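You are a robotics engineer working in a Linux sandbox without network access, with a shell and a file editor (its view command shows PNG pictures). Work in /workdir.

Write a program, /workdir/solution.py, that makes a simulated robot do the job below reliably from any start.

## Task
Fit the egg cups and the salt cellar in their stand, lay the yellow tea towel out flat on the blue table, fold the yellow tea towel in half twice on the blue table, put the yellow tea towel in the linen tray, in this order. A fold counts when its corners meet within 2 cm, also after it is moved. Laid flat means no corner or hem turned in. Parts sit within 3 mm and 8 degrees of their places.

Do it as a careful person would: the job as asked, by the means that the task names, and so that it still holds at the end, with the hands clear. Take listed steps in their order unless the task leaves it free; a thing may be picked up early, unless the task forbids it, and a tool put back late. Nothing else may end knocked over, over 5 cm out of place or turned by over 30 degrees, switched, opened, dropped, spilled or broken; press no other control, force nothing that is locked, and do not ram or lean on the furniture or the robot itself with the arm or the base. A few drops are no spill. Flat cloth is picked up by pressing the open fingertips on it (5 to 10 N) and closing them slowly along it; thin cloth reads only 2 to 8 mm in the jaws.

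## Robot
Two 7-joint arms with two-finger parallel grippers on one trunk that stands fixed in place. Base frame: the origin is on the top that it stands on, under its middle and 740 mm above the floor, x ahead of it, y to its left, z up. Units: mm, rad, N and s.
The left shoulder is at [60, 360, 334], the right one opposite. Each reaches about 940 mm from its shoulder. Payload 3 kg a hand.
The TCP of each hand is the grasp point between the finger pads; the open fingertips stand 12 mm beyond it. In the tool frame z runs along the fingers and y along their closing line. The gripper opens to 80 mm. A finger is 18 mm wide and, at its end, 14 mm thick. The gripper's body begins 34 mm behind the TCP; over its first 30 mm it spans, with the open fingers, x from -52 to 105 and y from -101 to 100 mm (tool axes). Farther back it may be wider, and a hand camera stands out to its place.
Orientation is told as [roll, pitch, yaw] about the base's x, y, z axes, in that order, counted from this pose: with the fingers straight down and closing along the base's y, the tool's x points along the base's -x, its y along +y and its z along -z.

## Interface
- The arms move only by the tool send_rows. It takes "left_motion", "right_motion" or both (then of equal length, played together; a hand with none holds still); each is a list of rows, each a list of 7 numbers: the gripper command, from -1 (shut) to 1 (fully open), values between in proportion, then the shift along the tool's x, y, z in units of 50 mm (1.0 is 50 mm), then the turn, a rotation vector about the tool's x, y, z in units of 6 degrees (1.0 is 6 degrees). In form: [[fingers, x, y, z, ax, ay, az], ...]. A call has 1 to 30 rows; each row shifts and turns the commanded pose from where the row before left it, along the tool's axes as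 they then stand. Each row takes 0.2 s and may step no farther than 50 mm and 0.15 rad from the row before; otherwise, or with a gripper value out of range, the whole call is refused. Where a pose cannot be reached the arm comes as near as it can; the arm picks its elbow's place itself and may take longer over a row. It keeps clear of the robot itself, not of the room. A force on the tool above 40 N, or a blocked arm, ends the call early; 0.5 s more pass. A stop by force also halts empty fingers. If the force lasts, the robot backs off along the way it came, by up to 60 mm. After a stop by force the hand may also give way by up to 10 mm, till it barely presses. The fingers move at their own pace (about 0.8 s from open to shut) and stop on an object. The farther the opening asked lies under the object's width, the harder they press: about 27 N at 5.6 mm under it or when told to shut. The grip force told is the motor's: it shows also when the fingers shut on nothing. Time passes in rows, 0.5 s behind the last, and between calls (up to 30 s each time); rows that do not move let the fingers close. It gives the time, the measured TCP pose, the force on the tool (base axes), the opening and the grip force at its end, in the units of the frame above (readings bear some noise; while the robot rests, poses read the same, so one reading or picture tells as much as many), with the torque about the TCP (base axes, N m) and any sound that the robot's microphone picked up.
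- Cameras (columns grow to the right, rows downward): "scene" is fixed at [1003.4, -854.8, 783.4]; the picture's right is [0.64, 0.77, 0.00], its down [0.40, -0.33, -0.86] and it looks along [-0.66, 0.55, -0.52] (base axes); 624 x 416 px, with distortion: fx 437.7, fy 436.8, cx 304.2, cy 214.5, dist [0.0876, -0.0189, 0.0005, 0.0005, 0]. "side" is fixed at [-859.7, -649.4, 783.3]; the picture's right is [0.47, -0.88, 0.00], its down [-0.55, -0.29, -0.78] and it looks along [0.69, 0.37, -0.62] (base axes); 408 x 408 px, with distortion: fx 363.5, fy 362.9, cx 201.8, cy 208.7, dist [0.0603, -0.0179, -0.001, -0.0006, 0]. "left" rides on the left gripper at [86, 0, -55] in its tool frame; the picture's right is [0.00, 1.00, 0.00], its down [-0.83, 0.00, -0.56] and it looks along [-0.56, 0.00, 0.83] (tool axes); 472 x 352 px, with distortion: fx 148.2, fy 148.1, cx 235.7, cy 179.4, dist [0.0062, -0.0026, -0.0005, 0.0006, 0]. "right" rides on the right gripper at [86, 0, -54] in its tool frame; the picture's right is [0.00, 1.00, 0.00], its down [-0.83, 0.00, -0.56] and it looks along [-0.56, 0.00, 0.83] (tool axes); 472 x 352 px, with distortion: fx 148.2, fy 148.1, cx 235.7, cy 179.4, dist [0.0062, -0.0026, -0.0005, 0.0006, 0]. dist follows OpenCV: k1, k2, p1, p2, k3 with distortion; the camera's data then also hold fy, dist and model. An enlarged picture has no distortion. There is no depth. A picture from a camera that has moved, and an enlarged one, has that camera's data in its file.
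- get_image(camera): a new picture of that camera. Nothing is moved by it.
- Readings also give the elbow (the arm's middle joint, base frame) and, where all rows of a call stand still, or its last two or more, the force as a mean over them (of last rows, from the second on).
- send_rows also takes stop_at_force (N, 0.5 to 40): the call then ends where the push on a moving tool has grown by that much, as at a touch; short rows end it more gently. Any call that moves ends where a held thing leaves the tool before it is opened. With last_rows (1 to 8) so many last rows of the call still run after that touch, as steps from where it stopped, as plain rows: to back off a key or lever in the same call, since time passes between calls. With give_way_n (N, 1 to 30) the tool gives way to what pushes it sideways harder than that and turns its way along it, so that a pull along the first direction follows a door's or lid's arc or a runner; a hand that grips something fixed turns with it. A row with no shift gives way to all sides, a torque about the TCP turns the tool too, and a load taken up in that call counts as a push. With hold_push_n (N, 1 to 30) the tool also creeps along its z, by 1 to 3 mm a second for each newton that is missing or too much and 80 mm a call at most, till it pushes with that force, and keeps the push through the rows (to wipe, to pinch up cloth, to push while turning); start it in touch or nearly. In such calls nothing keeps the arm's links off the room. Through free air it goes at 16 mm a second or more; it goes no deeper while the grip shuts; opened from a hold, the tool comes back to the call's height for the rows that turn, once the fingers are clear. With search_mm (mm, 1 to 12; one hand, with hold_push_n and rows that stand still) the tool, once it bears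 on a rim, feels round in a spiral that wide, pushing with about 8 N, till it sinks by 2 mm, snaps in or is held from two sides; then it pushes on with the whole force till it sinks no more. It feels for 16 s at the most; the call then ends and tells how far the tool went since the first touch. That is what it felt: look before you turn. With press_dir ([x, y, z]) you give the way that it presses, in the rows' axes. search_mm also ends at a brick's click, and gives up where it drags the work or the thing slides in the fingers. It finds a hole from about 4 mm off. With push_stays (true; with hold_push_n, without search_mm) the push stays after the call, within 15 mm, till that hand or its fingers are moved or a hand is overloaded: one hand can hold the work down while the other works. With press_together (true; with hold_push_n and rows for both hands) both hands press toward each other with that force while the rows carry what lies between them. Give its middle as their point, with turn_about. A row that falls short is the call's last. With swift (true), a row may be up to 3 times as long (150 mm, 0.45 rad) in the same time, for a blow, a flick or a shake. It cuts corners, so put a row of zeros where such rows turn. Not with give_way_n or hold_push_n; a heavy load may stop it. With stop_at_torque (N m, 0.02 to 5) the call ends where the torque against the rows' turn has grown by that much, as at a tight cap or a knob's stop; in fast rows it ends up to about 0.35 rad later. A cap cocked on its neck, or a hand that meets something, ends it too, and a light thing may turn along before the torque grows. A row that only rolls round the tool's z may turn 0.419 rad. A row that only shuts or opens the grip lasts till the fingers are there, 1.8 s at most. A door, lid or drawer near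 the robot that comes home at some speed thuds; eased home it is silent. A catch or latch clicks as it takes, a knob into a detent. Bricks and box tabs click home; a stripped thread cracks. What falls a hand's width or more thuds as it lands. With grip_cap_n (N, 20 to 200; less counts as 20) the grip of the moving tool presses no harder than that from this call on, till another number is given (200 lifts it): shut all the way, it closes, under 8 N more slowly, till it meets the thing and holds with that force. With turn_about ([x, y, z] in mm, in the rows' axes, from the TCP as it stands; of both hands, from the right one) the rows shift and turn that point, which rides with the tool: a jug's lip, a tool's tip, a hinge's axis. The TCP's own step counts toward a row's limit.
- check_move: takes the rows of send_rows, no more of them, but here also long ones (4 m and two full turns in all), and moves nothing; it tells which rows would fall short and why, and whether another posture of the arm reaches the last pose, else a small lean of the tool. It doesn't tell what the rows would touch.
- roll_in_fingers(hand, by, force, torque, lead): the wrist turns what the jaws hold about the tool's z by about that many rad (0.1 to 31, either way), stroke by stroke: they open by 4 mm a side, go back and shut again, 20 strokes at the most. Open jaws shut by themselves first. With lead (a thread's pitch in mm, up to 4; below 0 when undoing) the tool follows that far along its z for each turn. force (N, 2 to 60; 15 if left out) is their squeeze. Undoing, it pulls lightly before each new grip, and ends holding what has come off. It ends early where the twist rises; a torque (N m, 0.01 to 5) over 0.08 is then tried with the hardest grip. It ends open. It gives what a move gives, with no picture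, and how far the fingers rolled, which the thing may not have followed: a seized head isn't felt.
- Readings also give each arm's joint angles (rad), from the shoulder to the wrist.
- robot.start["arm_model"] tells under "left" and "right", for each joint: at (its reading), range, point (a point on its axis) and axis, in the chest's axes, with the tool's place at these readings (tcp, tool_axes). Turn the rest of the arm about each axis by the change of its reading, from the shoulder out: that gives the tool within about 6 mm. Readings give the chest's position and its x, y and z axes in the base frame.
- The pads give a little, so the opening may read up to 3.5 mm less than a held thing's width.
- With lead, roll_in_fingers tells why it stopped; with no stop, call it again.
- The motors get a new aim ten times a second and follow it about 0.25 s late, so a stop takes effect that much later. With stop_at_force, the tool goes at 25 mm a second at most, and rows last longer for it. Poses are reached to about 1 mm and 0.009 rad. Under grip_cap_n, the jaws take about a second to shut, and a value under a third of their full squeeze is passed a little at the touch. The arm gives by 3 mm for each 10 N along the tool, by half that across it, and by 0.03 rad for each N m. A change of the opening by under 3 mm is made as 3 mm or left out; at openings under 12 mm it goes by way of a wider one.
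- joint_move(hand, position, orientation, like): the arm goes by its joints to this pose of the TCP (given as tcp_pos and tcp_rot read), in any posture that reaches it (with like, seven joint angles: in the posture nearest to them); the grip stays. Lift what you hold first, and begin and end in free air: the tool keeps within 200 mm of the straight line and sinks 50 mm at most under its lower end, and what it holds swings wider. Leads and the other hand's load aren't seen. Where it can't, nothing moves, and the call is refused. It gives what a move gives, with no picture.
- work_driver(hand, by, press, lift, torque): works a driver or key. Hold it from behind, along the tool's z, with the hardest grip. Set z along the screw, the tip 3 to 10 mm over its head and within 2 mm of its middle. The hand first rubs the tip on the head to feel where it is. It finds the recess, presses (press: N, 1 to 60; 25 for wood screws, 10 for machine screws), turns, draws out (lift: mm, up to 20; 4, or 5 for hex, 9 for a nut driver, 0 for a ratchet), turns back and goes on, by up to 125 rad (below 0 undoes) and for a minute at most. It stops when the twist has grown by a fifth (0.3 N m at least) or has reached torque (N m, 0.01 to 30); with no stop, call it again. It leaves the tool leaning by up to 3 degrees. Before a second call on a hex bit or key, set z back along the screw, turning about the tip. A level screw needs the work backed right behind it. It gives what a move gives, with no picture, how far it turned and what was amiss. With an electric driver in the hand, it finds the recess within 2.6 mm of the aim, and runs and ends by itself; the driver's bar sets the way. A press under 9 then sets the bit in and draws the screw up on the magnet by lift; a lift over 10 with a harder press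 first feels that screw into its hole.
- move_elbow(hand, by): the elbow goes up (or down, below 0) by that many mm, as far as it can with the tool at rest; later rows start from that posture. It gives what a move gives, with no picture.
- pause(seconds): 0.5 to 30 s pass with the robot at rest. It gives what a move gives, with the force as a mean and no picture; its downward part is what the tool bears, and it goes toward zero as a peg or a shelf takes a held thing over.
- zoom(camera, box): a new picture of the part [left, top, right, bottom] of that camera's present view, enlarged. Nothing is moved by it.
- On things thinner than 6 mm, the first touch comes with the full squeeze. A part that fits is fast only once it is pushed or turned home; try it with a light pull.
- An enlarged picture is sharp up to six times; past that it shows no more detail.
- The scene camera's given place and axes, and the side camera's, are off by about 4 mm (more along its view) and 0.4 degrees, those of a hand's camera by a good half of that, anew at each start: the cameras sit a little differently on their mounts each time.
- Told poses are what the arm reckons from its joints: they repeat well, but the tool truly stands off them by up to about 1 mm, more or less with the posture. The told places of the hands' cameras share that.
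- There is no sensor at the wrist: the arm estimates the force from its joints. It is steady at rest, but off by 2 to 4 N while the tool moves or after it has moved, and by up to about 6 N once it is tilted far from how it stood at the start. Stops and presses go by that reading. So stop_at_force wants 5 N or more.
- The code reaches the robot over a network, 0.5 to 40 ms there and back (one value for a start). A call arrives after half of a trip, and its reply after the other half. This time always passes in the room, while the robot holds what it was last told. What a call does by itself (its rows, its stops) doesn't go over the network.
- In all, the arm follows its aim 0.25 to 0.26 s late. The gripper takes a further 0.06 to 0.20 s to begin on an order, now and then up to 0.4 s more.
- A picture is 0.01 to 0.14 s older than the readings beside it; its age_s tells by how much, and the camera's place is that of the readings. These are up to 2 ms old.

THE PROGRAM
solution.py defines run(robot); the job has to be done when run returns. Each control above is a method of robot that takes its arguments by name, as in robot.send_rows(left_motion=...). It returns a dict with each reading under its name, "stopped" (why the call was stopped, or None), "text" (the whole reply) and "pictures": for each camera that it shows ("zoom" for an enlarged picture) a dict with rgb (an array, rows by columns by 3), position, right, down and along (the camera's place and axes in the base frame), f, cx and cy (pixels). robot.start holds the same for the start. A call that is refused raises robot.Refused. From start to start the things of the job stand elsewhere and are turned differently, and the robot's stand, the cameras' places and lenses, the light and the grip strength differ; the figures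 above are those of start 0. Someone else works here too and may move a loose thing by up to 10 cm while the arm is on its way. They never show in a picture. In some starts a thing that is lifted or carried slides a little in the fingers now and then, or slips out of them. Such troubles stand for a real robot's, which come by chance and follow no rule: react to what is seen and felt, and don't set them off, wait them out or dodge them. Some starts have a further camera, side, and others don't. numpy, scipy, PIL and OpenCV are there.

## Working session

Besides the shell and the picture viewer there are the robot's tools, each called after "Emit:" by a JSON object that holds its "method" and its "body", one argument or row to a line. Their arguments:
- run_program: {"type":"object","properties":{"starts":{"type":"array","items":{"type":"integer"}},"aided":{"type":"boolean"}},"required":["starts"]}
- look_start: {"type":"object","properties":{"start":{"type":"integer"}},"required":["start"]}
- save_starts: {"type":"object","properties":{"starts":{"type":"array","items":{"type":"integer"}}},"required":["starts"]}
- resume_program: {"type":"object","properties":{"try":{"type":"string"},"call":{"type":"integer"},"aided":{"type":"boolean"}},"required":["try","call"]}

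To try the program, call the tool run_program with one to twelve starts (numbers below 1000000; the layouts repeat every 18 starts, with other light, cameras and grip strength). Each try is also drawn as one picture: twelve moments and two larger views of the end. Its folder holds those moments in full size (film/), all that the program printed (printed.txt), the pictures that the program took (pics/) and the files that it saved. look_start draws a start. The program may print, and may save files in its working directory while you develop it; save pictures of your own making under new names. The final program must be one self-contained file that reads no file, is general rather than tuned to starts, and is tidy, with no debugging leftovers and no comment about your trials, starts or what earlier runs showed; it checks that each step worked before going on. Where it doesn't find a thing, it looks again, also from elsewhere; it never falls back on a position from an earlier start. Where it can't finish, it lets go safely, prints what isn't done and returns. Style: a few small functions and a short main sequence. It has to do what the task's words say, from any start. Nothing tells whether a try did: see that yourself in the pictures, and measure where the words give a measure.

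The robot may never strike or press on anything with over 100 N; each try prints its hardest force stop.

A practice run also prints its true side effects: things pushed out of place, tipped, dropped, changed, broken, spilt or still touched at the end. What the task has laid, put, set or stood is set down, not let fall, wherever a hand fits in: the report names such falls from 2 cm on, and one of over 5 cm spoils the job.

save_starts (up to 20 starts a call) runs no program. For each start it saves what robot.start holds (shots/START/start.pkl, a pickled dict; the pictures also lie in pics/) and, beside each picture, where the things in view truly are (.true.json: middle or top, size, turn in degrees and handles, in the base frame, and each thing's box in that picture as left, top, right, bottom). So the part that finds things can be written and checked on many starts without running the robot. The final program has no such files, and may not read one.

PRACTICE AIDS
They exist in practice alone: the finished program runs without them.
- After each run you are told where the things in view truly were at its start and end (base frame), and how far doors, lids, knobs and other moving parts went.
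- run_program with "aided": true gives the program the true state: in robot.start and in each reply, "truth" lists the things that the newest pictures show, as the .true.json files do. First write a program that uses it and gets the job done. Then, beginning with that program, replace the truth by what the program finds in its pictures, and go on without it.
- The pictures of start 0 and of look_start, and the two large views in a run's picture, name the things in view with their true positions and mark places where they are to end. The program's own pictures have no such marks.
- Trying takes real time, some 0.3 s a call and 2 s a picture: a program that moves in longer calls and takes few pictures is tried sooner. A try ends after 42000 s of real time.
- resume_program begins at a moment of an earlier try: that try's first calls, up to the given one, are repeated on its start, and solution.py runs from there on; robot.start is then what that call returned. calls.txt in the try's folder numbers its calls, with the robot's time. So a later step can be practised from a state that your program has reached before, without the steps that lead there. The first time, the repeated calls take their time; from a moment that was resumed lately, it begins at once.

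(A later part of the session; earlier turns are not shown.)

```bash
cd /workdir; grep -h '^nip\|^span\|^first' runs/01[56]_*/rep.txt | cut -c1-60 | tr '\n' ';'; echo; for f in runs/0{15,16,17,18,19,20,21,22,23}_*/log.txt; do grep -H 'passed its limit' $f | sed -E 's/ q\[[^]]*\] e\[[^]]*\]//g; s/runs.//; s/.log.txt//; s/the force on the tool passed its limit//' | cut -c1-220; done; cat runs/023_start48/calls.txt | sed -n '76,78p' | cut -c1-400
```

```text
first 2.9;span 565 True;nip D left give 2.5 w 0.0 20.5 False;nip D left give 2.2 w 0.0 20.1 False;nip D left give 2.2 w 0.0 1.1 False;nip D left give 2.8 w 2.6 25.9 True;span 430 True;first 2.6;span 563 True;nip D left give 1.6 w 2.6 36.6 True;span 421 True;first 2.6;span 563 True;nip D left give 2.3 w 2.4 10.5 True;span 430 True;first 2.5;span 560 True;nip D left give 0.9 w 2.5 42.4 True;span 424 True;first 2.6;span 580 False;nip D left give 0.9 w 2.9 7.3 True 50 N ;span 469 True;nip edge left give 1.2 w 2.6 26.1 True;nip edge right give 4.8 w 0.0 20.1 False;nip edge right give 1.3 w 4.2 3.1 True;span 453 True;first 2.6;span 580 False;nip D left give 1.2 w 3.1 37.3 True;span 431 True;first 3.4;span 580 False;nip D left give 0.7 w 2.5 28.8 True;span 475 True;nip edge left give 1.4 w 2.2 29.2 True;nip edge right give 0.8 w 2.5 28.8 True;span 507 True;nip mid left give 0.6 w 2.5 29.0 True;nip mid right give 0.4 w 2.5 29.2 True;span 504 True;first 20.2;span 580 False;nip D left give 2.3 w 1.9 25.0 True;span 451 True;nip edge left give 2.2 w 1.9 24.7 True;nip edge right give 2.7 w 3.0 25.0 True;
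015_start2:#66 send_rows r4 t 127.8 l [255.3 212.8 19.3 -90.5 -16.3 12.7] F[-0.4, -1.9, 0.8] w2.6/26.3 r [254.0 -212.8 18.8 44.7 -17.1 -12.6] F[2.7, 4.1, -0.7] w2.6/25.9 stopped in row 3 (left hand):  at 55 N (the readin
015_start2:<run_path>.Trouble: stopped in row 3 (left hand):  at 55 N (the readings are from after the stop); the commanded pose is now the measured one
015_start20:#41 send_rows r6 t 78.4 l [256.4 208.9 19.5 -90.0 -15.0 12.0] F[0.8, -1.7, 0.4] w2.6/37.1 r [254.9 -209.3 18.6 44.6 -15.4 -11.9] F[1.5, 0.5, 3.5] w2.6/37.3 stopped in row 3 (left hand):  at 58 N (the readings
015_start20:<run_path>.Trouble: stopped in row 3 (left hand):  at 58 N (the readings are from after the stop); the commanded pose is now the measured one
015_start38:#42 send_rows r5 t 77.7 l [254.2 213.8 20.1 -90.1 -16.7 12.4] F[0.3, -3.5, 3.2] w2.4/10.4 r [254.1 -213.2 19.5 45.0 -16.5 -12.5] F[1.6, 1.7, 1.4] w2.6/41.0 stopped in row 3 (left hand):  at 50 N (the readings
015_start38:<run_path>.Trouble: stopped in row 3 (left hand):  at 50 N (the readings are from after the stop); the commanded pose is now the measured one
015_start56:#41 send_rows r6 t 72.2 l [255.2 210.7 19.3 -90.5 -15.4 11.9] F[-1.6, -2.6, -0.2] w2.5/42.7 r [256.0 -210.1 18.8 45.3 -15.5 -11.9] F[-1.1, 4.8, 0.4] w2.8/42.7 stopped in row 3 (left hand):  at 68 N (the readi
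015_start56:<run_path>.Trouble: stopped in row 3 (left hand):  at 68 N (the readings are from after the stop); the commanded pose is now the measured one
016_start2:#36 send_rows r11 t 66.0 l [349.6 99.5 13.5 -61.5 1.4 0.9] F[1.3, -1.6, 6.0] w20.2/0.1 stopped in row 6 (left hand):  at 50 N (the readings
016_start48:#91 send_rows r1 t 170.5 l [672.7 300.9 43.8 -45.4 -2.0 -1.2] F[2.8, -2.1, 2.2] w69.8/0.1 stopped in row 3 (left hand):  at 89 N (the readings
016_start48:<run_path>.Trouble: stopped in row 3 (left hand):  at 89 N (the readings are from after the stop); the commanded pose is now the measured one
016_start66:#13 send_rows r3 t 23.6 r [-250.0 -400.3 14.5 -163.8 0.0 -0.5] F[1.3, -0.3, 3.2] w20.2/0.3 stopped in row 1 (right hand):  at 48 N (the reading
017_start48:#27 send_rows r6 t 174.3 l [892.3 380.1 21.4 -43.7 17.4 -16.4] F[1.4, -1.2, 1.2] w49.9/0.0 r [507.9 -2.3 14.3 135.1 0.1 -0.3] F[-0.7, 0.0, -0.9] w49.9/0.1 stopped in row 5 (left hand):  at 56 N (the readings
017_start48:REP spread stopped in row 5 (left hand):  at 56 N (the readings
021_start48:#97 send_rows r6 t 340.6 l [389.8 127.4 15.4 -44.8 0.3 0.0] F[3.0, -1.7, 2.6] w2.8/28.9 stopped in row 5 (left hand):  at 57 N (the readings
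022_start48:#10 send_rows r9 t 144.1 l [375.7 251.4 14.3 -43.6 -0.4 0.4] F[1.4, -0.3, 0.1] w33.5/0.1 r [606.8 32.5 13.4 136.3 0.6 -0.6] F[-0.8, 0.5, -0.3] w33.2/0.0 stopped in row 10 (left hand):  at 50 N (the reading
023_start48:#10 send_rows r6 t 142.2 l [375.6 251.7 15.1 -43.7 -0.3 0.3] F[1.5, 0.5, 0.9] w49.0/0.0 r [607.1 32.4 13.4 136.3 0.5 -0.6] F[-0.9, -1.6, -0.8] w45.9/0.1 stopped in row 7 (left hand):  at 49 N (the readings
76 140.1 s send_rows
77 142.2 s send_rows
78 143.6 s send_rows
```

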